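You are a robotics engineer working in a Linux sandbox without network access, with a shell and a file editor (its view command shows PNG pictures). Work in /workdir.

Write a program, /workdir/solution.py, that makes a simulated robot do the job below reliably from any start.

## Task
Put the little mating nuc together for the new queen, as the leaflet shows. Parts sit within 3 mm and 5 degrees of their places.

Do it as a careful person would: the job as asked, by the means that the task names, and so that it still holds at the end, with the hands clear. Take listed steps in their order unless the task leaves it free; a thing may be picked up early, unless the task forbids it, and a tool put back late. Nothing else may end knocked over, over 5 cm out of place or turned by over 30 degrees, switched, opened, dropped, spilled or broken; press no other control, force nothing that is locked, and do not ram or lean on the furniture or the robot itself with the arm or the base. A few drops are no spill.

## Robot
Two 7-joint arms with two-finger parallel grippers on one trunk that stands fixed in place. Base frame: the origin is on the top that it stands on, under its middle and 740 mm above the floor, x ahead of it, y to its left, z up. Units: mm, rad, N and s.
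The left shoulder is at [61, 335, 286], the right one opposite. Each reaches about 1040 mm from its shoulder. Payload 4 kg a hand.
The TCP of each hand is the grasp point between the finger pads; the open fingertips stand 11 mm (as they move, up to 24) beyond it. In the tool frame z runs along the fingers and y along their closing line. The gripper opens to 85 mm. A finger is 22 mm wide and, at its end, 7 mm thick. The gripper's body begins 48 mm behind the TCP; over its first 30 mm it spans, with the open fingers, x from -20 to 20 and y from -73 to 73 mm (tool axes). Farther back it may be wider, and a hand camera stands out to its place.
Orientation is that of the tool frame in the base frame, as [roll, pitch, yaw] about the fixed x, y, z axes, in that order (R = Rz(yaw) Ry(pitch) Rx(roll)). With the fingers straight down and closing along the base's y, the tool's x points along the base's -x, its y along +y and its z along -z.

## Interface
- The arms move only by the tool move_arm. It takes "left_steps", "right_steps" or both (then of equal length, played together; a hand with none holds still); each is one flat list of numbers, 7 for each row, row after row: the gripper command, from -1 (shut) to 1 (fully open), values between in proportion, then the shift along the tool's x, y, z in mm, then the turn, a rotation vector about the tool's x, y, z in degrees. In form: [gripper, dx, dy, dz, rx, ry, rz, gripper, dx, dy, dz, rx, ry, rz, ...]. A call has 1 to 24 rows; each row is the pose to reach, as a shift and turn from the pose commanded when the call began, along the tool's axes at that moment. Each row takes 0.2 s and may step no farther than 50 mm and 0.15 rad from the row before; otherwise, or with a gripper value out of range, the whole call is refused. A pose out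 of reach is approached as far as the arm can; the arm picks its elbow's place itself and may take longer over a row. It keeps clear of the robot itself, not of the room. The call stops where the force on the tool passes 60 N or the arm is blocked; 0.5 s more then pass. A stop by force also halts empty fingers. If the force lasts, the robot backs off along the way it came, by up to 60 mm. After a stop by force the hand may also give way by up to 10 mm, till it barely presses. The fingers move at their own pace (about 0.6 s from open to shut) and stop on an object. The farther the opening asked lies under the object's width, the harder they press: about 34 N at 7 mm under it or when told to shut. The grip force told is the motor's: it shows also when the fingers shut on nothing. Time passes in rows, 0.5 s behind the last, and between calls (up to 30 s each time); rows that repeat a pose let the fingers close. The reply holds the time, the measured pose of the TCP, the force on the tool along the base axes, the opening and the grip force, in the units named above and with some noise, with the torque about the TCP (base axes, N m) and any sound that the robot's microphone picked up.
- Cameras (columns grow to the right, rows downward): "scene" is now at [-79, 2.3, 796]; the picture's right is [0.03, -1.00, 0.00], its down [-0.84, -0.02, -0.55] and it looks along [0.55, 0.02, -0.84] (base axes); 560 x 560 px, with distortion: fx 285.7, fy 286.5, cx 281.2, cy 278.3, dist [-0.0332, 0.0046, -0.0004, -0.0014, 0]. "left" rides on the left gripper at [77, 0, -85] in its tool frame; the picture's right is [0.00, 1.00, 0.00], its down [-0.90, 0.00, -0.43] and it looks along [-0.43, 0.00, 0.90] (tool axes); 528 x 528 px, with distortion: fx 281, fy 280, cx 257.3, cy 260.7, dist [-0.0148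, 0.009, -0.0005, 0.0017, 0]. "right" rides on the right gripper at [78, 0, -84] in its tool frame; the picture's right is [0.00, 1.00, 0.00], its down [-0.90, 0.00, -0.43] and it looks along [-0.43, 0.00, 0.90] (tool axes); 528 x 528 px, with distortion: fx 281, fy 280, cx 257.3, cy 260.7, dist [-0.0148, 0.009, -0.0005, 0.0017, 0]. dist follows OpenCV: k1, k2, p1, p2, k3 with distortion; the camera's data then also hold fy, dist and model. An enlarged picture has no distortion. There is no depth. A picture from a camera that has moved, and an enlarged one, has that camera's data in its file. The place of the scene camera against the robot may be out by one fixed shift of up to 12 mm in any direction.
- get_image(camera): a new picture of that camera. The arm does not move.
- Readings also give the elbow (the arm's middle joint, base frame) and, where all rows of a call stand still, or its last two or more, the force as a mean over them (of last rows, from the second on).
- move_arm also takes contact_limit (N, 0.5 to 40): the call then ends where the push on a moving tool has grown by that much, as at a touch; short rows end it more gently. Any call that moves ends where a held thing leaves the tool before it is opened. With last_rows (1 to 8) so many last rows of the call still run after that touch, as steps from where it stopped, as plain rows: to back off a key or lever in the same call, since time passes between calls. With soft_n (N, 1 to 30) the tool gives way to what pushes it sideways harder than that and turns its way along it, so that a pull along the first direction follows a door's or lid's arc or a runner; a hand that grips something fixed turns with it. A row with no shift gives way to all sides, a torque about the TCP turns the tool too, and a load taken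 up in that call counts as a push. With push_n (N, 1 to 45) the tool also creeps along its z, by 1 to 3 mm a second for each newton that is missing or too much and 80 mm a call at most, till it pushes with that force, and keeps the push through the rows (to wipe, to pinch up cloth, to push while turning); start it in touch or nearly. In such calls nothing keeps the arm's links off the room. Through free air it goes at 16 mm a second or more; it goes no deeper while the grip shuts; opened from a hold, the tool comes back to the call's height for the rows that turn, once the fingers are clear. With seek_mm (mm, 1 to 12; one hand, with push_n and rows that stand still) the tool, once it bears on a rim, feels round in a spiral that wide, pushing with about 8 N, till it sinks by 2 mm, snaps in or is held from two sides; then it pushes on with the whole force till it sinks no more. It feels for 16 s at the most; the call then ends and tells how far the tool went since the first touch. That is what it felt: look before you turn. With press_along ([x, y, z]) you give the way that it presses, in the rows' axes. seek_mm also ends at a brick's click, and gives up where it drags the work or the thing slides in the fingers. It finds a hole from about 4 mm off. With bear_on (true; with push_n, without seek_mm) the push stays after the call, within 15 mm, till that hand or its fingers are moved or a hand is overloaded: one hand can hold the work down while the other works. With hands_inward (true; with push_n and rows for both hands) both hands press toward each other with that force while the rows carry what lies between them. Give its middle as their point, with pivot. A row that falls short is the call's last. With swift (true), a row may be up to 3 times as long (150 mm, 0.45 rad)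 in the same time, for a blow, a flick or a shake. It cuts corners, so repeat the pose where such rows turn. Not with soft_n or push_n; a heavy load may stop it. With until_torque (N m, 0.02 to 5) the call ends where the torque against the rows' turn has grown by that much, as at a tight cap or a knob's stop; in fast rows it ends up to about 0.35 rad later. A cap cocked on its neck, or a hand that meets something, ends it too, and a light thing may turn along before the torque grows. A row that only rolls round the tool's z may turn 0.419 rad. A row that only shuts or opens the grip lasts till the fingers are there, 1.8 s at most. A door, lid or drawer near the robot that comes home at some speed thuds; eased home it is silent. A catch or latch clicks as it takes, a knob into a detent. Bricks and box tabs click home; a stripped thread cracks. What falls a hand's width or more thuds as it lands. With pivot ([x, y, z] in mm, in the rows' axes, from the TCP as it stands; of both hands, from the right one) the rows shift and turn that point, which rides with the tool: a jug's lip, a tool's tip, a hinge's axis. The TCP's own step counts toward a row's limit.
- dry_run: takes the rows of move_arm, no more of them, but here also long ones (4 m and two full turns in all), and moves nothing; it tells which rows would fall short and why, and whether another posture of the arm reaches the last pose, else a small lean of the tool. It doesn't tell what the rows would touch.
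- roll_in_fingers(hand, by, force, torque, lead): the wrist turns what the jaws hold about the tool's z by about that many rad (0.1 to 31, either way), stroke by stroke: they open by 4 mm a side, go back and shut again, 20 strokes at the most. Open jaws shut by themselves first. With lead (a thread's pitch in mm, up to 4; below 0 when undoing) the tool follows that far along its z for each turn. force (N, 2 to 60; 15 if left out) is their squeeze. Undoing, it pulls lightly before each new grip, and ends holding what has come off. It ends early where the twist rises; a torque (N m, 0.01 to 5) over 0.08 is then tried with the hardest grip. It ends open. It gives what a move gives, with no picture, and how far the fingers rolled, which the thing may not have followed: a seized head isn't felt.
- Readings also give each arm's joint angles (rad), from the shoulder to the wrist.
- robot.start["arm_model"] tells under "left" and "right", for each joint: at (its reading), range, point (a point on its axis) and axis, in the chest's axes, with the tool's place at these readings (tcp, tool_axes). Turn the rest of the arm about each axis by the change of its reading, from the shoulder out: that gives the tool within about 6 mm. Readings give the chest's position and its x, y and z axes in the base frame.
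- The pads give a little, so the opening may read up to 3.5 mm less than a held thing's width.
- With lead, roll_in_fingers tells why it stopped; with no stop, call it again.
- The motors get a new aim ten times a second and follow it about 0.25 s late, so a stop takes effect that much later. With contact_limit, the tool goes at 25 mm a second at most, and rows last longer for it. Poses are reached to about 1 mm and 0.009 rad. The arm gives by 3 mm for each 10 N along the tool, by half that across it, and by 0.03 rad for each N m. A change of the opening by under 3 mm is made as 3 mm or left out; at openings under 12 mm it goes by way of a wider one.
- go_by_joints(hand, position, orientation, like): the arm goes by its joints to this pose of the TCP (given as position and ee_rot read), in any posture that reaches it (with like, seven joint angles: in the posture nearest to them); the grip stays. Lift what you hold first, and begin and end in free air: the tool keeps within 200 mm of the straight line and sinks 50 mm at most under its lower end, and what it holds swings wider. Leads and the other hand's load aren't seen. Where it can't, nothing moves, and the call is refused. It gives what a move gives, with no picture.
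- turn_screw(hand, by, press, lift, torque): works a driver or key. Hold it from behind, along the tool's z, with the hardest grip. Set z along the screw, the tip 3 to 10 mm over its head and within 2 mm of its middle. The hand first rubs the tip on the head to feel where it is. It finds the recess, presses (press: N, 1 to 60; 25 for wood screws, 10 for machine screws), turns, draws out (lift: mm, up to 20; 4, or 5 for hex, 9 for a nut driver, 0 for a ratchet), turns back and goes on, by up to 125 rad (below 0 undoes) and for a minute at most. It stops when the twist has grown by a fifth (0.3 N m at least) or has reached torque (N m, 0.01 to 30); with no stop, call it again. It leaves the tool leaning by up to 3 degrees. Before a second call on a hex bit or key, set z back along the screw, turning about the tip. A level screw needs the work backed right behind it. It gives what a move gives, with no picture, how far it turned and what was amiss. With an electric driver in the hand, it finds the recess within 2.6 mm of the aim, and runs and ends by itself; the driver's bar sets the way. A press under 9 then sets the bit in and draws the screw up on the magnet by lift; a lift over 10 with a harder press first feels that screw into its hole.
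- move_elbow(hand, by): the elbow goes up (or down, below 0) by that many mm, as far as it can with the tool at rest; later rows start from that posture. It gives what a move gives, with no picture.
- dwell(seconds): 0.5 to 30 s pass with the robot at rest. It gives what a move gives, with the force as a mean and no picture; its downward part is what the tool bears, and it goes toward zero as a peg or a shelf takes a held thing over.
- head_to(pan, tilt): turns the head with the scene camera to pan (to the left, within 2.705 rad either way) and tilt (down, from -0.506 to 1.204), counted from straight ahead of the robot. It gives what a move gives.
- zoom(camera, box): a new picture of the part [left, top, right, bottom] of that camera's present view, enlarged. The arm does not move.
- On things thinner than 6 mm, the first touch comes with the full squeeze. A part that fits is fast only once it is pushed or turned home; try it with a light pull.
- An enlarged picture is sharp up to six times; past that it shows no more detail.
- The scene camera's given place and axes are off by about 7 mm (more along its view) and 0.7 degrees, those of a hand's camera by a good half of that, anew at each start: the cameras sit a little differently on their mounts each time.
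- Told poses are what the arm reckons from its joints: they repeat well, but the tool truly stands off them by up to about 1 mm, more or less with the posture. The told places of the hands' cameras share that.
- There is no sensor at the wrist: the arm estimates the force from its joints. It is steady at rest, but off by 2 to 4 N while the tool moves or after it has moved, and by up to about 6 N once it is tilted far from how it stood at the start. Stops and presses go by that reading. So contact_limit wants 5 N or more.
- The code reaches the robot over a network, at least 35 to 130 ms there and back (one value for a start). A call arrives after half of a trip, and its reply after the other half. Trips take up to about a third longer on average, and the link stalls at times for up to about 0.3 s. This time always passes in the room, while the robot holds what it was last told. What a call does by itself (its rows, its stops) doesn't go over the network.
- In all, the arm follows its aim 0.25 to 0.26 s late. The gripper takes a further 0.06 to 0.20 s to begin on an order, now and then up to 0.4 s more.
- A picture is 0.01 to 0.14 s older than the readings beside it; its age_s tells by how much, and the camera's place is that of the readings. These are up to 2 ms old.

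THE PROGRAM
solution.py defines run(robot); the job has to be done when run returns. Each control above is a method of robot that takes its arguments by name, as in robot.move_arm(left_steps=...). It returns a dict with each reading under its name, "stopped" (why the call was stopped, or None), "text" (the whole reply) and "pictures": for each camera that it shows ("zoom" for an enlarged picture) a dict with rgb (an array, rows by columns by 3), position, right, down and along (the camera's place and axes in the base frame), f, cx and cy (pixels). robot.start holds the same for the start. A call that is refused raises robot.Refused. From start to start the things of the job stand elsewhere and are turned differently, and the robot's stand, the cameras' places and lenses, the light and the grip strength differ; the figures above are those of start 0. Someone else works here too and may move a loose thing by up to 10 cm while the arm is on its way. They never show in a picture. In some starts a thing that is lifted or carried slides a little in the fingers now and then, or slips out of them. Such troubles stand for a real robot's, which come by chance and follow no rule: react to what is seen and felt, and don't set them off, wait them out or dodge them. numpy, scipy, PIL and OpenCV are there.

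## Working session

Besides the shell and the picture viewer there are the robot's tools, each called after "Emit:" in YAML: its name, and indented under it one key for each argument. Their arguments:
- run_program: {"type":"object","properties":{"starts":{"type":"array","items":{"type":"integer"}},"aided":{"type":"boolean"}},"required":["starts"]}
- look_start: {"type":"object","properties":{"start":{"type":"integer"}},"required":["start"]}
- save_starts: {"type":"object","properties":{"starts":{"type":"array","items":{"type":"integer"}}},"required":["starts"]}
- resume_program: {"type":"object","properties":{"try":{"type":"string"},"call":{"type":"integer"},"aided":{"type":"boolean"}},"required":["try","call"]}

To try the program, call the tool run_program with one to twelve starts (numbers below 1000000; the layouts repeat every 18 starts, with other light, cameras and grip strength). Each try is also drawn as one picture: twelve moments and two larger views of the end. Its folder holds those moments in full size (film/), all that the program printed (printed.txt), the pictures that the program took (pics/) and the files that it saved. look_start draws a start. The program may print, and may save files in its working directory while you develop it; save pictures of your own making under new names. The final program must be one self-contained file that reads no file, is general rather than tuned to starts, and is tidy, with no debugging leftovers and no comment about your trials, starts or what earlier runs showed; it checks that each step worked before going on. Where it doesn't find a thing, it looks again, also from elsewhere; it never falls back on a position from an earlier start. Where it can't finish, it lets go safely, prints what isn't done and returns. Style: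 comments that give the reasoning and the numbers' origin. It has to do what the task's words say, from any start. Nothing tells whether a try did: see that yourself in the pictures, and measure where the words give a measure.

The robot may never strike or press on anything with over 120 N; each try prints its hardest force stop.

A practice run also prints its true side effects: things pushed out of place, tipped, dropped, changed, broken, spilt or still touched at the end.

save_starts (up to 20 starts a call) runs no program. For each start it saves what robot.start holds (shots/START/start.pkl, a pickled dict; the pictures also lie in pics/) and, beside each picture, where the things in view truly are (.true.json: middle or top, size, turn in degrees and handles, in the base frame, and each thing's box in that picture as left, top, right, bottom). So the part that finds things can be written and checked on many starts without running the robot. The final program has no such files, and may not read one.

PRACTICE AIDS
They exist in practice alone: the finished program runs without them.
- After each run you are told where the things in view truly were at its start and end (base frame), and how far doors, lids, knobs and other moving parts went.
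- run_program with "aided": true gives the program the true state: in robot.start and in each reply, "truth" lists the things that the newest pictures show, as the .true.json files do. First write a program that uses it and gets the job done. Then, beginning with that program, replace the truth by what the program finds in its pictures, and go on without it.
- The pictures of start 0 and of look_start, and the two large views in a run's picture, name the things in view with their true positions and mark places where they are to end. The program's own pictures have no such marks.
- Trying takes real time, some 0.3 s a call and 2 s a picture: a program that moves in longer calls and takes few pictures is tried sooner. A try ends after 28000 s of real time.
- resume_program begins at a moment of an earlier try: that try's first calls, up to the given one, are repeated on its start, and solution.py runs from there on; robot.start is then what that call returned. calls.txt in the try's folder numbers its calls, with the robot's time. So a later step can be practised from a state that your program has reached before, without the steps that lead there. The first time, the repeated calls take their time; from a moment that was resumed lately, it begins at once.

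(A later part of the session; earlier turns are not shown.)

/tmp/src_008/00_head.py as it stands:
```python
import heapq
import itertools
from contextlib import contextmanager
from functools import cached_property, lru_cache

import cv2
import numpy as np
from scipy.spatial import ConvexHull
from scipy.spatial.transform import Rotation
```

```bash
cd /workdir; grep -A14 "install vent" /tmp/sim1/log.txt | head -16 | cut -c1-220; grep "sim: contact" /tmp/o1 | sort | uniq -c; python lg.py /tmp/sim13 6-8 60 | cut -c1-220
```

```text
==== install vent slide
== plan vent slide right w 14 30 cost 0.4 (0.0 -15.5 86.5|180.0 0.0 -90.0) lean 1 0.3s
#137 t175 r travel<pick n=5 (555.3 -88.2 149.6|179.4 0.1 -44.6) err [ 0.  0. -0.] 0.03 F [0 0 0] o30.0  
#138 view 50 right pick
   track vent slide 0.76 d1.1 (543.7 -77.5 8.2|-0.0 -0.0 45.1)  inbody (-50.2 -111.2 -1.0|-0.0 0.0 0.1)
#139 t176 r close_on<pick n=2 (554.6 -88.5 116.7|180.0 0.0 -44.9) err [-0. -0.  0.] 0.05 F [0 0 0] o30.0  
#140 t178 r feel_to<close_on<pick n=5 (554.7 -88.5 94.7|180.0 0.0 -44.9) err [ 0. -0.  0.] 0.00 F [0 0 0] o30.0  
#141 t179 r jaws<close_on<pick n=1 (554.7 -88.5 94.7|180.0 0.0 -44.9) err [0. 0. 0.] 0.00 F [0 0 0] o13.2  
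#142 t180 r feel_to<pick n=4 (554.7 -88.5 96.5|180.0 0.0 -44.9) err [  0.    0.  -13.2] 0.00 F [0 0 0] o13.2  STOP the force on the tool changed by as much as was asked
#143 t180 r jaws<let_go<pick n=1 (554.7 -88.5 96.5|180.0 0.0 -44.9) err [0. 0. 0.] 0.00 F [0 0 0] o30.0  
#144 t182 r let_go<pick n=4 (554.7 -88.5 151.5|180.0 0.0 -44.9) err [-0. -0.  0.] 0.00 F [0 0 0] o85.0  
!!!! Trouble('the vent slide is caught on something')
==== install entrance slide
== plan entrance slide right w 14 30 cost 0.4 (0.0 -15.5 86.5|180.0 0.0 -90.0) lean 0 0.2s
#145 t183 r travel<pick n=2 (501.3 -141.5 149.8|-179.9 -0.2 -44.5) err [-0. -0.  0.] 0.04 F [0 0 0] o30.0  
--
     14    sim: contact nuc board
      5    sim: contact nuc body

entrance slide v62r v63r v64r
== plan entrance slide right w 14 30 cost 1.4 (0.0 -29.3 80.8|-180.0 45.0 -90.0) lean 45 4.4s
#175 t235 r travel n=16 err [-0. -0.1 -0. ] 0.04 F [0 0 0] o30.0  v65r 0.76 d0.1 (629.9 -29.1 32.6|-90.0 0.1 104.0) inbody (54.0 -238.6 22.7|-89.9 -0.2 56.0)
#177 t236 r close_on n=2 err [-0. 0. 0.] 0.03 F [0 0 0] o30.0 
#178 t238 r feel_to n=5 err [0.1 0.1 0.1] 0.00 F [0 0 0] o30.0 
#179 t238 r jaws n=1 err [0. 0. 0.] 0.00 F [0 0 0] o13.2 
#180 t240 r feel_to n=4 err [ 0. -0.1 0. ] 0.00 F [0 0 0] o13.2 
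#181 t241 r travel n=1 err [0. 0. 0.] 0.00 F [0 0 0] o13.2  v66r 0.80 d0.2 slid (-0.2 -0.0 -0.2|0.0 -0.0 -0.0) inbody (53.8 -238.6 47.7|-89.8 -0.2 56.0)
#184 t248 r travel<set_down n=29 err [0. 0.1 0.1] 0.04 F [0 0 0] o13.2 
#185 t250 r feel_to<set_down n=7 err [ 0. -0. 1.2] 0.05 F [0 0 0] o13.2 STOP the force on the tool changed by as much as was asked
#186 t251 r jaws<let_go<set_down n=1 err [0. 0. 0.] 0.00 F [0 0 0] o26.0 
#187 t252 r let_go<set_down n=4 err [ 0. -0.1 -0. ] 0.00 F [0 0 0] o85.0 
!!!! Trouble("the entrance slide can't be put in as it was held")

entrance slide v67r v68r v69r
== plan entrance slide left w 14 30 cost 2.2 (0.0 -33.2 75.2|-180.0 65.0 -90.0) lean 25 3.5s
#196 t274 l travel n=37 err [0.1 0. 0.1] 0.04 F [0 0 0] o30.0  v70l 0.81 d0.1 (88.2 -128.7 10.7|-89.9 -0.1 -119.9) inbody (-382.5 97.5 2.0|-90.1 -0.0 -168.0)
#198 t275 l close_on n=2 err [ 0. -0. -0.] 0.03 F [0 0 0] o30.0 
#199 t277 l feel_to n=5 err [-0. -0. 0.] 0.00 F [0 0 0] o30.0 
#200 t278 l jaws n=1 err [0. 0. 0.] 0.00 F [0 0 0] o13.2 
#201 t279 l feel_to n=4 err [0. 0. 0.] 0.00 F [0 0 0] o13.2 
#202 t280 l travel n=1 err [0. 0. 0.] 0.00 F [0 0 0] o13.2  v71l 0.85 d0.4 slid (0.1 -0.0 -0.3|-0.0 0.0 0.0) inbody (-382.6 97.3 27.4|-90.2 -0.0 -168.0)
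#205 t286 l travel<set_down n=24 err [-0. 0. -0.1] 0.04 F [0 0 0] o13.2 
#206 t288 l feel_to<set_down n=7 err [0.1 0. 1.2] 0.05 F [0 0 0] o13.2 STOP the force on the tool changed by as much as was asked
#207 t289 l jaws<let_go<set_down n=1 err [0. 0. 0.] 0.00 F [0 0 0] o26.0 
#208 t290 l let_go<set_down n=4 err [-0. -0. 0.] 0.00 F [0 0 0] o85.0 
!!!! Trouble("the entrance slide can't be put in as it was held")

entrance slide v72r v73r v74r v75l v76l v77l v78s v79r v80r v81r
== plan entrance slide left w 14 30 cost 2.2 (0.0 -33.2 75.2|-180.0 65.0 -90.0) lean 25 2.0s
#235 t348 l travel n=18 err [ 0.3 -0.1 -0.3] 0.04 F [0 0 0] o30.0  v82l 0.81 d0.1 (126.8 -195.4 10.8|-90.1 0.2 -0.0) inbody (-406.2 24.1 1.7|-89.9 0.4 -48.0)
#237 t349 l close_on n=2 err [0.1 0. 0. ] 0.02 F [0 0 0] o30.0 
#238 t351 l feel_to n=5 err [ 0. -0.1 -0.1] 0.00 F [0 0 0] o30.0 
#239 t352 l jaws n=1 err [0. 0. 0.] 0.00 F [0 0 0] o13.2 
#240 t353 l feel_to n=4 err [0. 0. 0.] 0.00 F [0 0 0] o13.2 
#241 t354 l travel n=1 err [0. 0. 0.] 0.00 F [0 0 0] o13.2  v83l 0.86 d0.3 slid (-0.0 -0.1 0.2|0.0 0.0 0.0) inbody (-406.2 23.8 26.5|-89.8 0.3 -48.0)
#243 t355 l travel<set_down n=1 err [-0. 0.1 0.1] 0.04 F [0 0 0] o13.2 
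#244 t357 l feel_to<set_down n=7 err [-0. -0. 1.2] 0.05 F [0 0 0] o13.2 STOP the force on the tool changed by as much as was asked
#245 t358 l jaws<let_go<set_down n=1 err [0. 0. 0.] 0.00 F [0 0 0] o26.0 
#246 t359 l let_go<set_down n=4 err [0. 0.1 0. ] 0.00 F [0 0 0] o85.0 
!!!! Trouble("the entrance slide can't be put in as it was held")
```

```bash
cd /workdir; cat p2.py; cat p1.py | head -40
```

```text
from p1 import *
import traceback
st,n=int(sys.argv[1]),int(sys.argv[2])
os.makedirs('/tmp/sim%d'%st,exist_ok=True); os.chdir('/tmp/sim%d'%st); exec(open('/workdir/dbg.py').read())
s,job=mkjob(st); done(job,n)
for a in job.arms.values(): a.camera.mount=s.mount[a.name]
job.scene.mount=s.mount['scene']
for p in job.parts: p.sure=tilt(p.T)<5
t0=time.time()
for step in job.steps[n:]:
    if job.work_through(step): break
job.clear_away(); s.report(); print('cpu %.0f'%(time.time()-t0))
from sim import *
def mkjob(st):
    s=Sim(st); job=Job(s)
    for arm in job.arms.values(): job.play(arm, rows_between(arm.T, arm.pulled_in(raised(arm.T, max(0, 350 - arm.T[2, 3])))))
    for arm in sorted(job.arms.values(), key=lambda a: -a.side * a.T[1, 3]): job.park(arm)
    L=list(s.th)
    for t in (job.board,job.leaflet,job.body,*job.parts):
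        for o in L:
            if o.shape is t.shape: t.T=o.T; t.sure=True; t.simt=o; L.remove(o); break
    return s,job
def done(job,n):
    for step in job.steps[:n]:
        for p in step: p.T=p.seats[0]; p.holder=job.body; p.simt.T=job.body.T@p.seats[0]
if __name__=='__main__':
    s,job=mkjob(int(sys.argv[1])); done(job,3)
    for part in job.steps[3]:
        print(part.name,fmt(part.T))
        for i,g in enumerate(part.grips):
            tool=part.T@g.T
            st=[job.strain(a,tool) for a in job.arms.values()]
            if min(st)<99: print(i,g.width,'lean %.0f'%lean(tool),np.round(st,1),'room %.1f %.1f'%(job.room(part,part.T,tool,g.width,16),job.room(part,part.T,tool,g.width,8)),'side',np.round([job.side_by_side(g.T,g.width,l) for l in part.grips[:12]],0))
        for a in job.arms.values():
            for c,g,seat in job.last_grips(a,part): print(a.name,part.grips.index(g),'%.1f'%c,'%.1f'%job.room_at_seat(part,seat,inv(g.T),g.width))
```

```bash
cd /workdir; wc -l src/*.py; cat src/00_head.py src/a_geo.py src/b_parts.py
```

```text
    11 src/00_head.py
   247 src/a_geo.py
   128 src/b_parts.py
   274 src/c_view.py
   189 src/d_find.py
    88 src/e_arm.py
   110 src/f_grips.py
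   242 src/g_cell.py
   208 src/h_watch.py
   422 src/i_job.py
  1919 total
import heapq
import itertools
from contextlib import contextmanager, suppress
from functools import cached_property, lru_cache

import cv2
import numpy as np
from scipy.spatial import ConvexHull
from scipy.spatial.transform import Rotation


# ---------------------------------------------------------------- poses (4 x 4 matrices, mm)

EX, EY, EZ = np.eye(3)
RANDOM = np.random.default_rng(1)


def unit(v):
    v = np.asarray(v, float)
    return v / (np.linalg.norm(v, axis=-1, keepdims=True) + 1e-12)


def pose(p=(0, 0, 0), R=None):
    T = np.eye(4)
    T[:3, 3] = p
    if R is not None:
        T[:3, :3] = R
    return T


def rot(vector):
    return cv2.Rodrigues(np.asarray(vector, float))[0]


def rotvec(R):
    return Rotation.from_matrix(R[:3, :3]).as_rotvec()


def turn(axis, degrees):
    return pose(R=rot(unit(axis) * np.radians(degrees)))


def shift(x=0.0, y=0.0, z=0.0):
    return pose((x, y, z))


def inv(T):
    return pose(-T[:3, :3].T @ T[:3, 3], T[:3, :3].T)


def apply(T, points):
    return np.asarray(points) @ T[:3, :3].T + T[:3, 3]


def angle(A, B):
    """Degrees between the orientations of two poses."""
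    return np.degrees(np.arccos(np.clip((np.sum(A[:3, :3] * B[:3, :3]) - 1) / 2, -1, 1)))


def apart(A, B):
    return np.linalg.norm(A[:3, 3] - B[:3, 3])


def heading(T):
    return np.degrees(np.arctan2(T[1, 0], T[0, 0]))


def tilt(T):
    return np.degrees(np.arccos(np.clip(T[2, 2], -1, 1)))


def nudged(T, step):
    """T shifted by step[:3] and turned about its own origin by step[3:], both in the parent's axes."""
    return pose(T[:3, 3] + step[:3], rot(step[3:]) @ T[:3, :3])


def step_between(A, B):
    return np.concatenate([B[:3, 3] - A[:3, 3], rotvec(B[:3, :3] @ A[:3, :3].T)])


def even_directions(count):
    z, a = 1 - (2 * np.arange(count) + 1) / count, np.arange(count) * np.pi * (3 - np.sqrt(5))
    return np.c_[np.sqrt(1 - z * z) * np.cos(a), np.sqrt(1 - z * z) * np.sin(a), z]


DIRECTIONS = even_directions(150)


# ---------------------------------------------------------------- shapes made of convex solids

class Solid:
    """A convex solid between two matching polygons; round ones show no creases along their side."""

    def __init__(self, low, high, colour, round_=False):
        self.low, self.high = np.array(low, float), np.array(high, float)
        self.colour, self.round = colour, round_
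        self.corners = np.vstack([self.low, self.high])
        middle = self.corners.mean(0)
        anchors = np.vstack([self.low, self.low[:1], self.high[:1]])
        cap = np.cross(self.low[1] - self.low[0], self.low[2] - self.low[1])
        normals = unit(np.vstack([np.cross(np.roll(self.low, -1, 0) - self.low, self.high - self.low), cap, cap]))
        self.normals = normals * np.sign(np.sum(normals * (anchors - middle), 1))[:, None]
        self.offsets = np.sum(self.normals * anchors, 1)

    def edges(self):
        """Each edge as (start, end, normal of one face, normal of the other, is it a crease)."""
        n, N = len(self.low), self.normals
        for i in range(n):
            j = (i + 1) % n
            yield self.low[i], self.low[j], N[i], N[n], True
            yield self.high[i], self.high[j], N[i], N[n + 1], True
            yield self.low[i], self.high[i], N[i], N[i - 1], not self.round

    def skin(self, gap):
        """Points spread over the faces, about gap apart, and the normal at each."""
        def spread(length):
            count = max(1, int(round(length / gap)))
            return (np.arange(count) + 0.5) / count

        n, points, normals = len(self.low), [], []
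        for i in range(n):
            a, b, c, d = self.low[i], self.low[(i + 1) % n], self.high[i], self.high[(i + 1) % n]
            side = np.linalg.norm(b - a)
            if self.round and i % max(1, int(gap / side)):
                continue
            for u in spread(side):
                for v in spread(np.linalg.norm(c - a)):
                    points.append((a + u * (b - a)) * (1 - v) + (c + u * (d - c)) * v)
                    normals.append(self.normals[i])
        for ring, normal in ((self.low, self.normals[n]), (self.high, self.normals[n + 1])):
            e1 = unit(ring[1] - ring[0])
            e2 = np.cross(normal, e1)
            u, v = (ring - ring[0]) @ e1, (ring - ring[0]) @ e2
            for a in u.min() + spread(np.ptp(u)) * np.ptp(u):
                for b in v.min() + spread(np.ptp(v)) * np.ptp(v):
                    p = ring[0] + a * e1 + b * e2
                    if np.all(self.normals @ p - self.offsets < 1e-6):
                        points.append(p)
                        normals.append(normal)
        return np.array(points), np.array(normals)


def box(x0, x1, y0, y1, z0, z1, colour=None):
    ring = [(x0, y0), (x1, y0), (x1, y1), (x0, y1)]
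    return Solid([(x, y, z0) for x, y in ring], [(x, y, z1) for x, y in ring], colour)


def cone(r0, r1, z0, z1, colour=None, x=0.0, y=0.0, sides=24):
    a = np.arange(sides) * 2 * np.pi / sides
    low, high = ([(x + r * np.cos(t), y + r * np.sin(t), z) for t in a] for r, z in ((r0, z0), (r1, z1)))
    return Solid(low, high, colour, round_=True)


class Shape:
    """A union of solids, with sample points along its edges and over its skin."""

    def __init__(self, solids, gap=3.0, holes=(), clear=False):
        self.solids, self.gap, self.holes, self.clear = solids, gap, holes, clear
        self.normals = np.vstack([s.normals for s in solids]).astype(np.float32)
        self.offsets = np.concatenate([s.offsets for s in solids]).astype(np.float32)
        self.firsts = np.cumsum([0] + [len(s.offsets) for s in solids[:-1]])
        self.corners = np.vstack([s.corners for s in solids])
        self.low, self.high = self.corners.min(0), self.corners.max(0)
        self.middle = (self.low + self.high) / 2
        self.radius = np.linalg.norm(self.corners - self.middle, axis=1).max()

    def distances(self, points):
        """For each point and solid: how far outside the point is (a lower bound; below 0 inside)."""
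        return np.maximum.reduceat(points.astype(np.float32) @ self.normals.T - self.offsets, self.firsts, axis=1)

    def distance(self, points):
        return self.distances(points).min(1)

    def entries(self, starts, ends, inset=0.0):
        """For each line and solid: at which share of the line it enters the solid, or inf."""
        first = np.atleast_2d(starts).astype(np.float32) @ self.normals.T - self.offsets + np.float32(inset)
        rate = ends.astype(np.float32) @ self.normals.T - self.offsets + np.float32(inset) - first
        rate[np.abs(rate) < 1e-6] = 1e-6
        cross = -first / rate
        enter = np.maximum(np.maximum.reduceat(np.where(rate < 0, cross, 0), self.firsts, axis=1), 0)
        leave = np.minimum(np.minimum.reduceat(np.where(rate > 0, cross, 1), self.firsts, axis=1), 1)
        return np.where(enter < leave, enter, np.inf)

    def hides(self, eye, points, inset=0.15):
        """Which of the points does the shape hide from the eye?"""
        return self.entries(eye, points, inset).min(1) < np.inf

    def colour_on(self, starts, ends):
        """The number of the first colour that each line meets, or -1."""
        entries = self.entries(starts, ends)
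        numbers = np.array([COLOUR_NUMBER[s.colour] for s in self.solids])
        return np.where(entries.min(1) < np.inf, numbers[entries.argmin(1)], -1)

    @cached_property
    def edges(self):
        """Samples along the edges, without the seams where solids of one colour join."""
        rows = []
        for solid in self.solids:
            for a, b, n1, n2, crease in solid.edges():
                count = max(1, int(round(np.linalg.norm(b - a) / self.gap)))
                rows += [(a + (k + 0.5) / count * (b - a), unit(b - a), n1, n2, crease, solid.colour)
                         for k in range(count)]
        points, along, n1, n2, crease, colour = (np.array(c) for c in zip(*rows))
        alike = colour[:, None] == np.array([s.colour for s in self.solids])
        keep = self.distance(points) > -0.05
        for side in (n1 - 0.5 * n2, n2 - 0.5 * n1):
            keep &= ~np.any((self.distances(points + 0.3 * side) < 0) & alike, axis=1) | ~crease
        edges = dict(points=points[keep], along=along[keep], n1=n1[keep], n2=n2[keep], crease=crease[keep],
                     colour=colour[keep])
        for x, y, z, r in self.holes:
            a = np.linspace(0, 2 * np.pi, int(4 * np.pi * r / self.gap), endpoint=False)
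            out = np.c_[np.cos(a), np.sin(a), 0 * a]
            ring = dict(points=(x, y, z) + r * out, along=np.cross(EZ, out), n1=np.tile(EZ, (len(a), 1)), n2=-out,
                        crease=np.ones(len(a), bool), colour=np.full(len(a), self.solids[0].colour))
            edges = {key: np.concatenate([edges[key], ring[key]]) for key in edges}
        return edges

    @cached_property
    def skin(self):
        """Samples over the faces that are open to the air."""
        parts = [s.skin(2 * self.gap) for s in self.solids]
        points, normals = (np.vstack(c) for c in zip(*parts))
        colour = np.concatenate([[COLOUR_NUMBER[s.colour]] * len(p) for s, (p, _) in zip(self.solids, parts)])
        keep = self.distance(points + 0.3 * normals) > 0
        return dict(points=points[keep], normals=normals[keep], colour=colour[keep])

    @cached_property
    def spots(self):
        """A few skin samples, and how much of the shape's picture each stands for when seen from each direction."""
        pick = RANDOM.permutation(len(self.skin["points"]))[:int(100 + self.radius / 2)]
        points, normals, colour = (self.skin[key][pick] for key in ("points", "normals", "colour"))
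        shares = np.array([np.maximum(normals @ d, 0) * ~self.hides(points + 1000 * d, points) for d in DIRECTIONS])
        return points, colour, (shares / shares.sum(1).max()).astype(np.float32)

    @cached_property
    def hull(self):
        corners = self.corners[ConvexHull(self.corners).vertices]
        return corners[np.unique(np.argmax(DIRECTIONS[::4] @ (corners - self.middle).T, 1))]

    @cached_property
    def probes(self):
        """Points enough to tell whether the shape touches something."""
        edge = self.edges["points"]
        return np.vstack([self.corners, edge[::max(1, len(edge) // 200)]])

    @cached_property
    def rests(self):
        """The turns in which the shape can lie on a flat top."""
        weight = self.skin["points"].mean(0)
        turns = []
        for plane in np.unique(np.round(ConvexHull(self.corners).equations, 4), axis=0):
            R = Rotation.align_vectors([-EZ], [plane[:3]])[0].as_matrix()
            foot = self.corners[self.corners @ plane[:3] + plane[3] > -0.1] @ R.T
            if cv2.pointPolygonTest(cv2.convexHull(foot[:, :2].astype(np.float32)), tuple(R[:2] @ weight), True) > 1:
                turns.append(R)
        return np.array(turns)


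# ---------------------------------------------------------------- the parts
# Sizes in mm, measured in close pictures. Each part's origin is the middle of its underside as it stands in the nuc.

# A colour is: log(red / green) and log(blue / green), both against the board's grey mat, the spread of each, and the
# range of the mean log level from deep shade to full light.
COLOURS = {
    "mat": (0.00, 0.00, 0.045, 0.04, 3.9, 4.95), "rack": (0.33, -0.10, 0.16, 0.09, 2.8, 4.5),
    "blue": (-0.08, 0.06, 0.05, 0.045, 4.2, 5.6), "white": (0.09, -0.02, 0.05, 0.06, 4.6, 5.7),
    "paper": (0.12, -0.07, 0.05, 0.07, 4.4, 5.6), "steel": (0.05, -0.02, 0.09, 0.09, 3.9, 5.5),
    "wood": (0.31, -0.33, 0.08, 0.09, 3.7, 5.4), "handle": (0.38, -0.35, 0.06, 0.08, 4.3, 5.3),
    "cork": (0.32, -0.34, 0.06, 0.07, 4.1, 5.3), "fondant": (0.18, -0.23, 0.05, 0.07, 4.0, 5.2),
    "comb": (0.34, -0.88, 0.11, 0.22, 3.6, 5.1), "yellow": (0.25, -1.15, 0.09, 0.32, 3.8, 5.4),
    "red": (1.03, -0.06, 0.22, 0.11, 3.5, 5.2), "green": (-0.50, -0.35, 0.18, 0.10, 3.4, 5.1),
    "orange": (0.62, -0.85, 0.12, 0.24, 3.9, 5.2), "black": (0.04, 0.03, 0.10, 0.08, 2.0, 4.35),
    "pad": (0.05, -0.02, 0.15, 0.15, 2.0, 5.0), "clear": (0.01, 0.02, 0.11, 0.11, 4.5, 5.6),
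}
COLOUR_NUMBER = {name: i for i, name in enumerate(COLOURS)}
COLOUR_TABLE = np.array(list(COLOURS.values()), np.float32)

MAT = 9.0  # the top of the board's mat
NOTCHES = (-72, -36, 0)  # along the body, for the frames
GROOVE = 26.1  # for the excluder
CHANNEL = 48  # to either side, on the outer wall, for the slides
FEED_HOLE, CELL_HOLE = 63, -18  # along the crown board


def prism(ring, axis, a, b, colour=None):
    """A polygon, given in the two other axes, drawn out along an axis from a to b."""
    return Solid(np.insert(np.array(ring, float), axis, a, 1), np.insert(np.array(ring, float), axis, b, 1), colour)


def body_shape():
    solids = [box(-94, 94, -54, 54, 0, 12, "wood")]
    for s in (1, -1):
        solids += [box(-108, 108, s * 61, s * 68, 0, 107, "blue"), box(s * 101, s * 108, -61, 61, 0, 107, "blue"),
                   box(-101, 101, s * 54, s * 61, 0, 85, "blue"), box(s * 94, s * 101, -54, 54, 0, 85, "blue"),
                   box(s * 94, s * 101, -61, 61, 85, 99, "wood"),
                   box(s * CHANNEL - 25, s * CHANNEL + 25, -75.6, -68, 4, 8, "steel")]
        for a, b in zip([-94] + [x + 6.75 for x in NOTCHES], [x - 6.75 for x in NOTCHES] + [94]):
            tooth = [(a, 85), (b, 85), (b, 96), (b - 2 * (b < 94), 99), (a + 2 * (a > -94), 99), (a, 96)]
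            solids.append(prism(tooth, 1, s * 54, s * 61, "steel"))
        for k in (1, -1):
            solids += [box(GROOVE + k * 2.25, GROOVE + k * 6.1, s * 48, s * 54, 12, 84.5, "wood"),
                       box(s * CHANNEL + k * 25, s * CHANNEL + k * 29, -75.6, -68, 4, 49, "steel"),
                       box(s * CHANNEL + k * 19, s * CHANNEL + k * 25, -75.6, -72.6, 8, 49, "steel")]
    return Shape(solids, 4)


def board_shape():
    """The board that the parts are laid out on, with its racks."""
    solids = [box(-430, 430, -160, 160, 0, 8.5, "wood"), box(-423, 423, -153, 153, 8.5, MAT, "mat"),
              cone(16.2, 16.2, MAT, 31, "rack", 50, -120), cone(21.2, 21.2, MAT, 31, "rack", 118, -120)]
    for s in (1, -1):
        solids += [box(x + s * 5.2, x + s * 12.2, -122, -28, MAT, 25, "rack") for x in (-175, -233, -291)]
        solids += [box(x - 23, x + 23, -115 + s * 2.2, -115 + s * 10, MAT, 28, "rack") for x in (-95, -20)]
        solids += [box(-349 + s * 2, -349 + s * 9, -115, -35, MAT, 25, "rack"),
                   box(275 + s * 66.8, 275 + s * 73.2, -143, -33, MAT, 19, "rack")]
    return Shape(solids, 8)


def slide_shape(colour):
    return Shape([box(-24, 24, -1.5, 1.5, 0, 74, colour), box(-7, 7, -22.3, -1.5, 60, 74, colour)], 2)


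BODY, BOARD = body_shape(), board_shape()
RACKS = Shape(BOARD.solids[2:])
LEAFLET = Shape([prism([(-96, 1), (-94, 0), (41, 264), (39, 265)], 0, -210, 210, "paper"),
                 box(-210, 210, -96, 96, 0, 2, "paper")], 10)
MAST = Shape([cone(55, 55, 0, 850, x=-15, sides=12)], 30)  # it carries the scene camera
FRAME = Shape([box(-6, 6, -60, 60, 66, 78, "wood"), box(-4, 4, -43, 43, 0, 7, "wood"),
               box(-2, 2, -43, 43, 7, 66, "comb"), *(box(-4, 4, s * 43, s * 48.5, 0, 66, "wood") for s in (1, -1))])
EXCLUDER = Shape([box(-1.5, 1.5, -53, 53, 0, 85, "yellow"), box(-6, 6, -30, 30, 75, 85, "yellow")])
FEEDER = Shape([box(-25, 25, -49, 49, 3, 46, "fondant"), box(-25, 25, -6, 6, 62, 74, "white"),
                box(-25, 25, -49, 49, 0, 3, "white"),
                *(box(s * 25, s * 28, -52, 52, 0, 74, "white") for s in (1, -1)),
                *(box(-25, 25, s * 49, s * 52, 0, 74, "white") for s in (1, -1))])
RED, GREEN = slide_shape("red"), slide_shape("green")
CROWN = Shape([box(-100, 100, -60, 60, 0, 3, "clear"), cone(7.5, 7.5, 3, 17, "black", 20)], 4,
              holes=[(CELL_HOLE, 0, 3, 8), (FEED_HOLE, 0, 3, 13)], clear=True)
PLUG = Shape([cone(5, 7.5, 0, 6, "orange"), cone(7.5, 7.5, 6, 19.5, "orange"), cone(12, 12, 19.5, 33, "orange")], 2)
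CORK = Shape([cone(11, 12, 0, 9, "cork"), cone(17, 17, 9, 22, "cork")], 2)
ROOF = Shape([box(-115, 115, -75, 75, 0, 32.5, "white"), box(-40, 40, -8, 8, 32.5, 52.5, "handle")], 5)


# ---------------------------------------------------------------- the gripper

def fingertip(opening):
    """How far the fingertips stand beyond the TCP: 11 mm when open, and they swing on links of 57.5 mm."""
    return 11 + np.sqrt(57.5 ** 2 - (37 - (85 - opening) / 2) ** 2) - 44


PADS = Shape([prism([(-11, -27), (11, -27), (11, 8.5), (9.5, 10), (-9.5, 10), (-11, 8.5)], 1, s * 42.5, s * 49, "pad")
              for s in (1, -1)], 1.5)  # of the open gripper, in its tool frame


@lru_cache(None)
def gripper_shape(opening, whole=True):
    """The gripper in its tool frame, as the other hand's camera shows it; not whole: what its own camera sees."""
    w, tip = opening / 2, fingertip(opening)
    solids = []
    for s in (1, -1):
        for half, ring in ((11, [(0, 0), (6.5, 0), (6.5, -39), (0, -39)]),
                           (8, [(6.5, -7), (12.5, -7), (27, -39), (6.5, -39)]),
                           (14.5, [(0, -39), (27, -39), (33, -52), (33, -60), (0, -60)])):
            solids.append(prism([(s * (w + y), tip + z) for y, z in ring], 0, -half, half))
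    swing = 0.68 - 0.8 * opening / 85  # of the 32 mm cranks that drive the fingers
    links = [(w + 33, tip - 60), (38 + 32 * np.cos(swing), -85 + 32 * np.sin(swing)), (45, -103)]
    solids.append(prism(links + [(-y, z) for y, z in links[::-1]], 0, -20, 20))
    if whole:
        solids += [cone(41, 41, -185, -90, sides=12), box(-54, -28, -17, 17, -122, -75),
                   box(38, 96, -21, 21, -122, -77), box(0, 74, -46, 46, -182, -143)]
    return Shape(solids)


@lru_cache(None)
def gripper_probes(opening):
    """Points over the gripper, and the room that each wants: none at the fingers, more where the model is coarse."""
    points, room = [], []
    for i, solid in enumerate(gripper_shape(opening).solids):
        gap, wanted = (4, 0) if i in (0, 3) else (7, 0) if i < 6 else (10, 1) if i == 6 else (22, 8)
        some = [a + (b - a) * np.linspace(0, 1, int(np.linalg.norm(b - a) / gap) + 2)[:-1, None]
                for a, b, *_ in solid.edges()]
        some = np.vstack(some + [solid.corners, solid.skin(1.5 * gap)[0]])
        points.append(some)
        room.append(np.full(len(some), wanted))
    return np.vstack(points), np.concatenate(room)
```

```bash
cd /workdir; cat src/c_view.py
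```

```text
# ---------------------------------------------------------------- pictures, and fitting shapes to their edges

class Thing:
    """A shape and its pose: in the base frame, or in that of its holder, which is a hand's name or another thing."""

    def __init__(self, shape, T=None, holder=None, slack=0):
        self.shape, self.T, self.holder = shape, T, holder
        self.slack = slack  # extra room to keep from it, where its pose is known only roughly

    @property
    def held(self):
        return isinstance(self.holder, str)

    def frame(self, tools=None):
        return tools[self.holder] if self.held else np.eye(4) if self.holder is None else self.holder.T

    def place(self, tools=None):
        return self.frame(tools) @ self.T


class Camera:
    """What is learnt about a camera: how it sits on its mount against what is told, and how it shows the mat."""

    def __init__(self, name):
        self.name, self.mount, self.cast = name, np.eye(4), np.array([-0.08, -0.04, 0], np.float32)


def sample(image, pixels):
    pixels = pixels.astype(np.float32)
    return cv2.remap(image, pixels[..., 0], pixels[..., 1], cv2.INTER_LINEAR, borderMode=cv2.BORDER_CONSTANT)


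def likeness(tints, numbers):
    """How much like the numbered colours these tints are, from 0 to 1."""
    u, v, spread_u, spread_v, low, high = np.moveaxis(COLOUR_TABLE[numbers], -1, 0)
    level = tints[..., 2]
    off = ((tints[..., 0] - u) / spread_u) ** 2 + ((tints[..., 1] - v) / spread_v) ** 2
    off += ((level - np.clip(level, low, high)) / 0.1) ** 2
    return 1 / (1 + (off / 4) ** 2)


def covered(eye, points, things, tools, balls=None, inset=0.15):
    """Which points (base frame) do these things and balls hide from the eye?"""
    way = points - eye

    def passes(centres, radii):
        nearest = np.clip(way @ (centres - eye).T / np.sum(way * way, 1)[:, None], 0, 1)[..., None] * way[:, None]
        return np.any(np.linalg.norm(nearest - (centres - eye), axis=2) < radii, axis=1)

    hidden = np.zeros(len(points), bool) if balls is None else passes(balls[:, :3], balls[:, 3])
    for thing in things:
        T = thing.place(tools)
        maybe = ~hidden & passes(apply(T, thing.shape.middle[None]), thing.shape.radius)
        if maybe.any() and not thing.shape.clear:
            hidden[maybe] = thing.shape.hides(apply(inv(T), eye), apply(inv(T), points[maybe]), inset)
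    return hidden


class View:
    """A picture without distortion, with the hands' poses, their openings and the arms (as balls) at that time."""

    def __init__(self, picture, camera, tools=None, openings=None, balls=None):
        self.camera, self.tools, self.openings, self.balls = camera, tools or {}, openings, balls
        self.f, self.centre = picture["f"], np.array([picture["cx"], picture["cy"]]) - 0.5  # told from a pixel's corner
        self.rgb = np.ascontiguousarray(picture["rgb"])
        if "dist" in picture:
            K = np.array([[self.f, 0, self.centre[0]], [0, picture["fy"], self.centre[1]], [0, 0, 1]])
            square = K.copy()
            square[1, 1] = self.f
            self.rgb = cv2.undistort(self.rgb, K, np.array(picture["dist"], float), None, square)
        axes = np.array([picture["right"], picture["down"], picture["along"]]).T
        self.told = pose(picture["position"], Rotation.from_matrix(axes).as_matrix())
        self.size = np.array(self.rgb.shape[1::-1])

    @property
    def T(self):
        return self.told @ self.camera.mount

    def project(self, points):
        T = self.T
        local = (points - T[:3, 3]) @ T[:3, :3]
        depth = np.maximum(local[..., 2], 1.0)
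        return self.centre + self.f * local[..., :2] / depth[..., None], depth

    def contains(self, pixels):
        return np.all((pixels > 2) & (pixels < self.size - 3), axis=-1)

    def rays(self, pixels):
        local = np.concatenate([(pixels - self.centre) / self.f, np.ones(np.shape(pixels)[:-1] + (1,))], -1)
        return unit(local @ self.T[:3, :3].T)

    @cached_property
    def smooth(self):
        return cv2.GaussianBlur(self.rgb.astype(np.float32), (0, 0), 0.8)

    @cached_property
    def slopes(self):
        """Colour change per pixel, to the right and downward."""
        return cv2.Sobel(self.smooth, -1, 1, 0, scale=1 / 8), cv2.Sobel(self.smooth, -1, 0, 1, scale=1 / 8)

    def tints(self, pixels=None):
        """The colours at these pixels (or at all), in the terms of COLOURS."""
        level = np.log((self.smooth if pixels is None else sample(self.smooth, pixels)) + 8)
        return level @ np.array([[1, 0, 1 / 3], [-1, -1, 1 / 3], [0, 1, 1 / 3]], np.float32) - self.camera.cast

    def grippers(self):
        return [Thing(gripper_shape(round(self.openings[h]), h != self.camera.name), T) for h, T in self.tools.items()]

    def hidden(self, thing, points, things):
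        """Which of a thing's points lie behind one of these things or the robot? The grippers are taken 1 mm larger,
        so that their edges are not mistaken for a part's."""
        eye = self.T[:3, 3]
        if thing.shape is PADS:
            return np.full(len(points), thing.holder != self.camera.name)
        return (covered(eye, points, things, self.tools, self.balls)
                | covered(eye, points, self.grippers(), self.tools, inset=-1.0))

    def outline(self, thing, others):
        """Numbers of the thing's edge samples that this picture can show."""
        edges, T = thing.shape.edges, thing.place(self.tools)
        eye = apply(inv(T), self.T[:3, 3])
        to_eye = unit(eye - edges["points"])
        a, b = np.sum(to_eye * edges["n1"], 1), np.sum(to_eye * edges["n2"], 1)
        shown = (a * b < 0) | (edges["crease"] & (np.minimum(a, b) > 0))
        shown &= np.abs(np.sum(to_eye * edges["along"], 1)) < 0.97
        points = apply(T, edges["points"])
        if thing.shape.clear:  # against the pale nuc a clear sheet's border doesn't show; its holes and its knob do
            border = np.abs(edges["points"][:, :2] / thing.shape.high[:2]).max(1) > 0.99
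            bodies = [t for t in others if t.shape is BODY]
            shown &= ~(border & covered(self.T[:3, 3], 3 * points - 2 * self.T[:3, 3], bodies, self.tools, inset=-2))
        numbers = np.flatnonzero(shown & self.contains(self.project(points)[0]))
        hidden = self.hidden(thing, points[numbers], list(others)) | thing.shape.hides(eye, edges["points"][numbers])
        return numbers[~hidden]

    def skin_tints(self, thing, others):
        """The tints at the thing's visible skin samples, and the colours that belong there."""
        skin, T = thing.shape.skin, thing.place(self.tools)
        eye = apply(inv(T), self.T[:3, 3])
        points = apply(T, skin["points"])
        pixels = self.project(points)[0]
        facing = np.sum(skin["normals"] * unit(eye - skin["points"]), 1) > 0.15
        numbers = np.flatnonzero(facing & self.contains(pixels))
        numbers = numbers[::len(numbers) // 400 + 1]
        hidden = self.hidden(thing, points[numbers], others) | thing.shape.hides(eye, skin["points"][numbers])
        numbers = numbers[~hidden]
        if not len(numbers):
            return np.zeros((0, 3)), numbers
        return self.tints(pixels[numbers, None])[:, 0], skin["colour"][numbers]


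class Match:
    """For each visible edge sample of a thing: the picture's four strongest edges that run beside it."""

    def __init__(self, view, thing, others, reach):
        self.view, self.thing = view, thing
        self.numbers = view.outline(thing, others)
        self.count = len(self.numbers)
        if not self.count:
            return
        edges, T = thing.shape.edges, thing.place(view.tools)
        self.points = edges["points"][self.numbers]
        world = apply(T, self.points)
        self.pixels, depth = view.project(world)
        along = unit(view.project(world + edges["along"][self.numbers] @ T[:3, :3].T)[0] - self.pixels)
        self.across = along[:, ::-1] * (1, -1)
        self.mm = depth / view.f
        half = int(np.clip(reach / np.median(self.mm), 3, 60)) + 1
        line = self.pixels[:, None] + np.arange(-half, half + 1)[None, :, None] * self.across[:, None]
        gx, gy = (sum(sample(g, line + k * along[:, None]) for k in (-1.5, 0, 1.5)) / 3 for g in view.slopes)
        cx, cy = self.across.T[:, :, None, None].astype(np.float32)
        strength = np.linalg.norm(gx * cx + gy * cy, axis=2)
        slanted = np.linalg.norm(gy * cx - gx * cy, axis=2)
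        before, here, after = strength[:, :-2], strength[:, 1:-1], strength[:, 2:]
        peaks = np.where((here >= before) & (here > after) & (slanted[:, 1:-1] < 0.6 * here), here, 0)
        peaks /= sample(view.smooth, line[:, 1:-1]).mean(2) + 25  # so that shade hides no edge
        best = np.argsort(-peaks, axis=1)[:, :4]
        before, here, after, peaks = (np.take_along_axis(a, best, 1) for a in (before, here, after, peaks))
        self.found = best + 1 - half + np.clip((after - before) / (2 * (2 * here - before - after) + 1e-9), -1, 1)
        # A slope of 0.012 a pixel is the grain of the pictures; from about 0.05 on an edge is beyond doubt.
        self.trust = np.clip((peaks - 0.012) / 0.04, 0, 1) * (0.6 + 0.4 * peaks / (peaks[:, :1] + 1e-9))
        self.trust *= 0.1 + 0.9 * self.right_colours(T, depth)

    def right_colours(self, T, depth):
        """An edge counts where the part's colour lies on the part's side, and not beyond its outline."""
        view, shape = self.view, self.thing.shape
        eye, sides = view.T[:3, 3], (2, -2)
        ends = [eye + view.rays(self.pixels + k * self.across) * 3 * depth[:, None] for k in sides]
        wanted = [shape.colour_on(apply(inv(T), eye), apply(inv(T), e))[:, None] for e in ends]
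        tints = [view.tints(self.pixels[:, None] + (self.found + k)[..., None] * self.across[:, None]) for k in sides]
        right = np.ones_like(self.found)
        for mine, opposite, tint, beyond in zip(wanted, wanted[::-1], tints, tints[::-1]):
            if shape.clear:  # a clear sheet lightens whatever lies behind it
                right *= np.where((mine == COLOUR_NUMBER["clear"]) & (opposite < 0), 0.3 + 0.7 * (
                    (tint[..., 2] > beyond[..., 2]) | (beyond[..., 2] > 5.1)), 1)
                continue
            outside = np.where(opposite < 0, 1, 1 - 0.6 * likeness(tint, opposite))
            right *= np.where(mine < 0, outside, 0.15 + 0.85 * likeness(tint, mine))
        return right

    def misses(self, spread):
        """For each sample: mm from the model's edge to the likeliest edge of the picture, and its weight."""
        pixels = self.view.project(apply(self.thing.place(self.view.tools), self.points))[0]
        miss = (self.found - np.sum((pixels - self.pixels) * self.across, 1)[:, None]) * self.mm[:, None]
        spread = np.maximum(spread, 0.8 * self.mm)[:, None]
        weight = self.trust * np.exp(-0.5 * (miss / spread) ** 2)
        pick = np.arange(self.count), weight.argmax(1)
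        return miss[pick], weight[pick]

    def gradients(self):
        """How the misses shrink with a step of the thing, and with a step of the camera on its mount."""
        view, thing = self.view, self.thing
        T, C = thing.place(view.tools), view.T
        world = apply(T, self.points)
        local = (world - C[:3, 3]) @ C[:3, :3]
        g = np.c_[self.across, -np.sum(self.across * local[:, :2], 1) / local[:, 2]]
        of_camera = -np.c_[g, np.cross(local, g)]
        parent = thing.frame(view.tools)[:3, :3]
        g, lever = g @ C[:3, :3].T @ parent, (world - apply(T, thing.shape.middle)) @ parent
        return np.c_[g, np.cross(lever, g)], of_camera


def fit(views, things, others=(), reaches=(6, 3, 1.5), priors=None, cameras=()):
    """Move the things, and the given cameras on their mounts, till the shapes' edges lie on the pictures' edges.

    reaches: how far off (mm) edges are sought, round by round. priors: for a thing, the pose that is expected and six
    standard deviations (mm and rad, about its middle).
    """
    priors = priors or {}
    size = 6 * (len(things) + len(cameras))
    middles = [pose(t.shape.middle) for t in things]
    for reach in reaches:
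        matches = [(i, Match(view, thing, [t for t in (*things, *others) if t is not thing], reach))
                   for view in views for i, thing in enumerate(things)]
        for spread in reach * np.array([0.6, 0.45, 0.3, 0.2]):
            H, b = np.zeros((size, size)), np.zeros(size)
            for i, match in matches:
                if not match.count:
                    continue
                miss, weight = match.misses(spread)
                J = np.zeros((match.count, size))
                J[:, 6 * i:6 * i + 6], of_camera = match.gradients()
                if match.view.camera in cameras:
                    k = 6 * (len(things) + cameras.index(match.view.camera))
                    J[:, k:k + 6] = of_camera
                # Neighbouring samples err together, so each counts for less than its own precision.
                weight = weight / (0.3 + 2 * match.mm + spread) ** 2
                H += J.T @ (J * weight[:, None])
                b += J.T @ (weight * miss)
            pulls = [(step_between(t.T @ m, priors[t][0] @ m), priors[t][1]) if t in priors
                     else (np.zeros(6), [10] * 3 + [0.2] * 3) for t, m in zip(things, middles)]
            # The task tells how far off the cameras are: about 4 mm and 0.4 degrees, the scene camera more.
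            pulls += [(step_between(c.mount, np.eye(4)), np.repeat((12, 0.012) if c.name == "scene" else (6, 0.005), 3))
                      for c in cameras]
            for i, (pull, sigma) in enumerate(pulls):
                block = np.arange(6 * i, 6 * i + 6)
                H[block, block] += 1 / np.square(sigma)
                b[block] += pull / np.square(sigma)
            steps = np.linalg.solve(H, b).reshape(-1, 6)
            for thing, middle, step in zip(things, middles, steps):
                thing.T = nudged(thing.T @ middle, step) @ inv(middle)
            for camera, step in zip(cameras, steps[len(things):]):
                camera.mount = camera.mount @ pose(step[:3], rot(step[3:]))


def agreement(views, thing, others=(), within=0.8):
    """How well the pictures bear a thing out, from 0 to 1: the share of its edge that is found (within so many mm)
    times the share of its skin that has the right colour. Ten samples' worth of doubt is added to each."""
    others = [t for t in others if t is not thing]
    matches = [Match(view, thing, others, 2 * within) for view in views]
    found = np.concatenate([m.misses(within)[1] for m in matches if m.count] + [np.zeros(10)])
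    like = np.concatenate([likeness(*view.skin_tints(thing, others)) for view in views] + [np.full(10, 0.5)])
    return found.mean() * like.mean()
```

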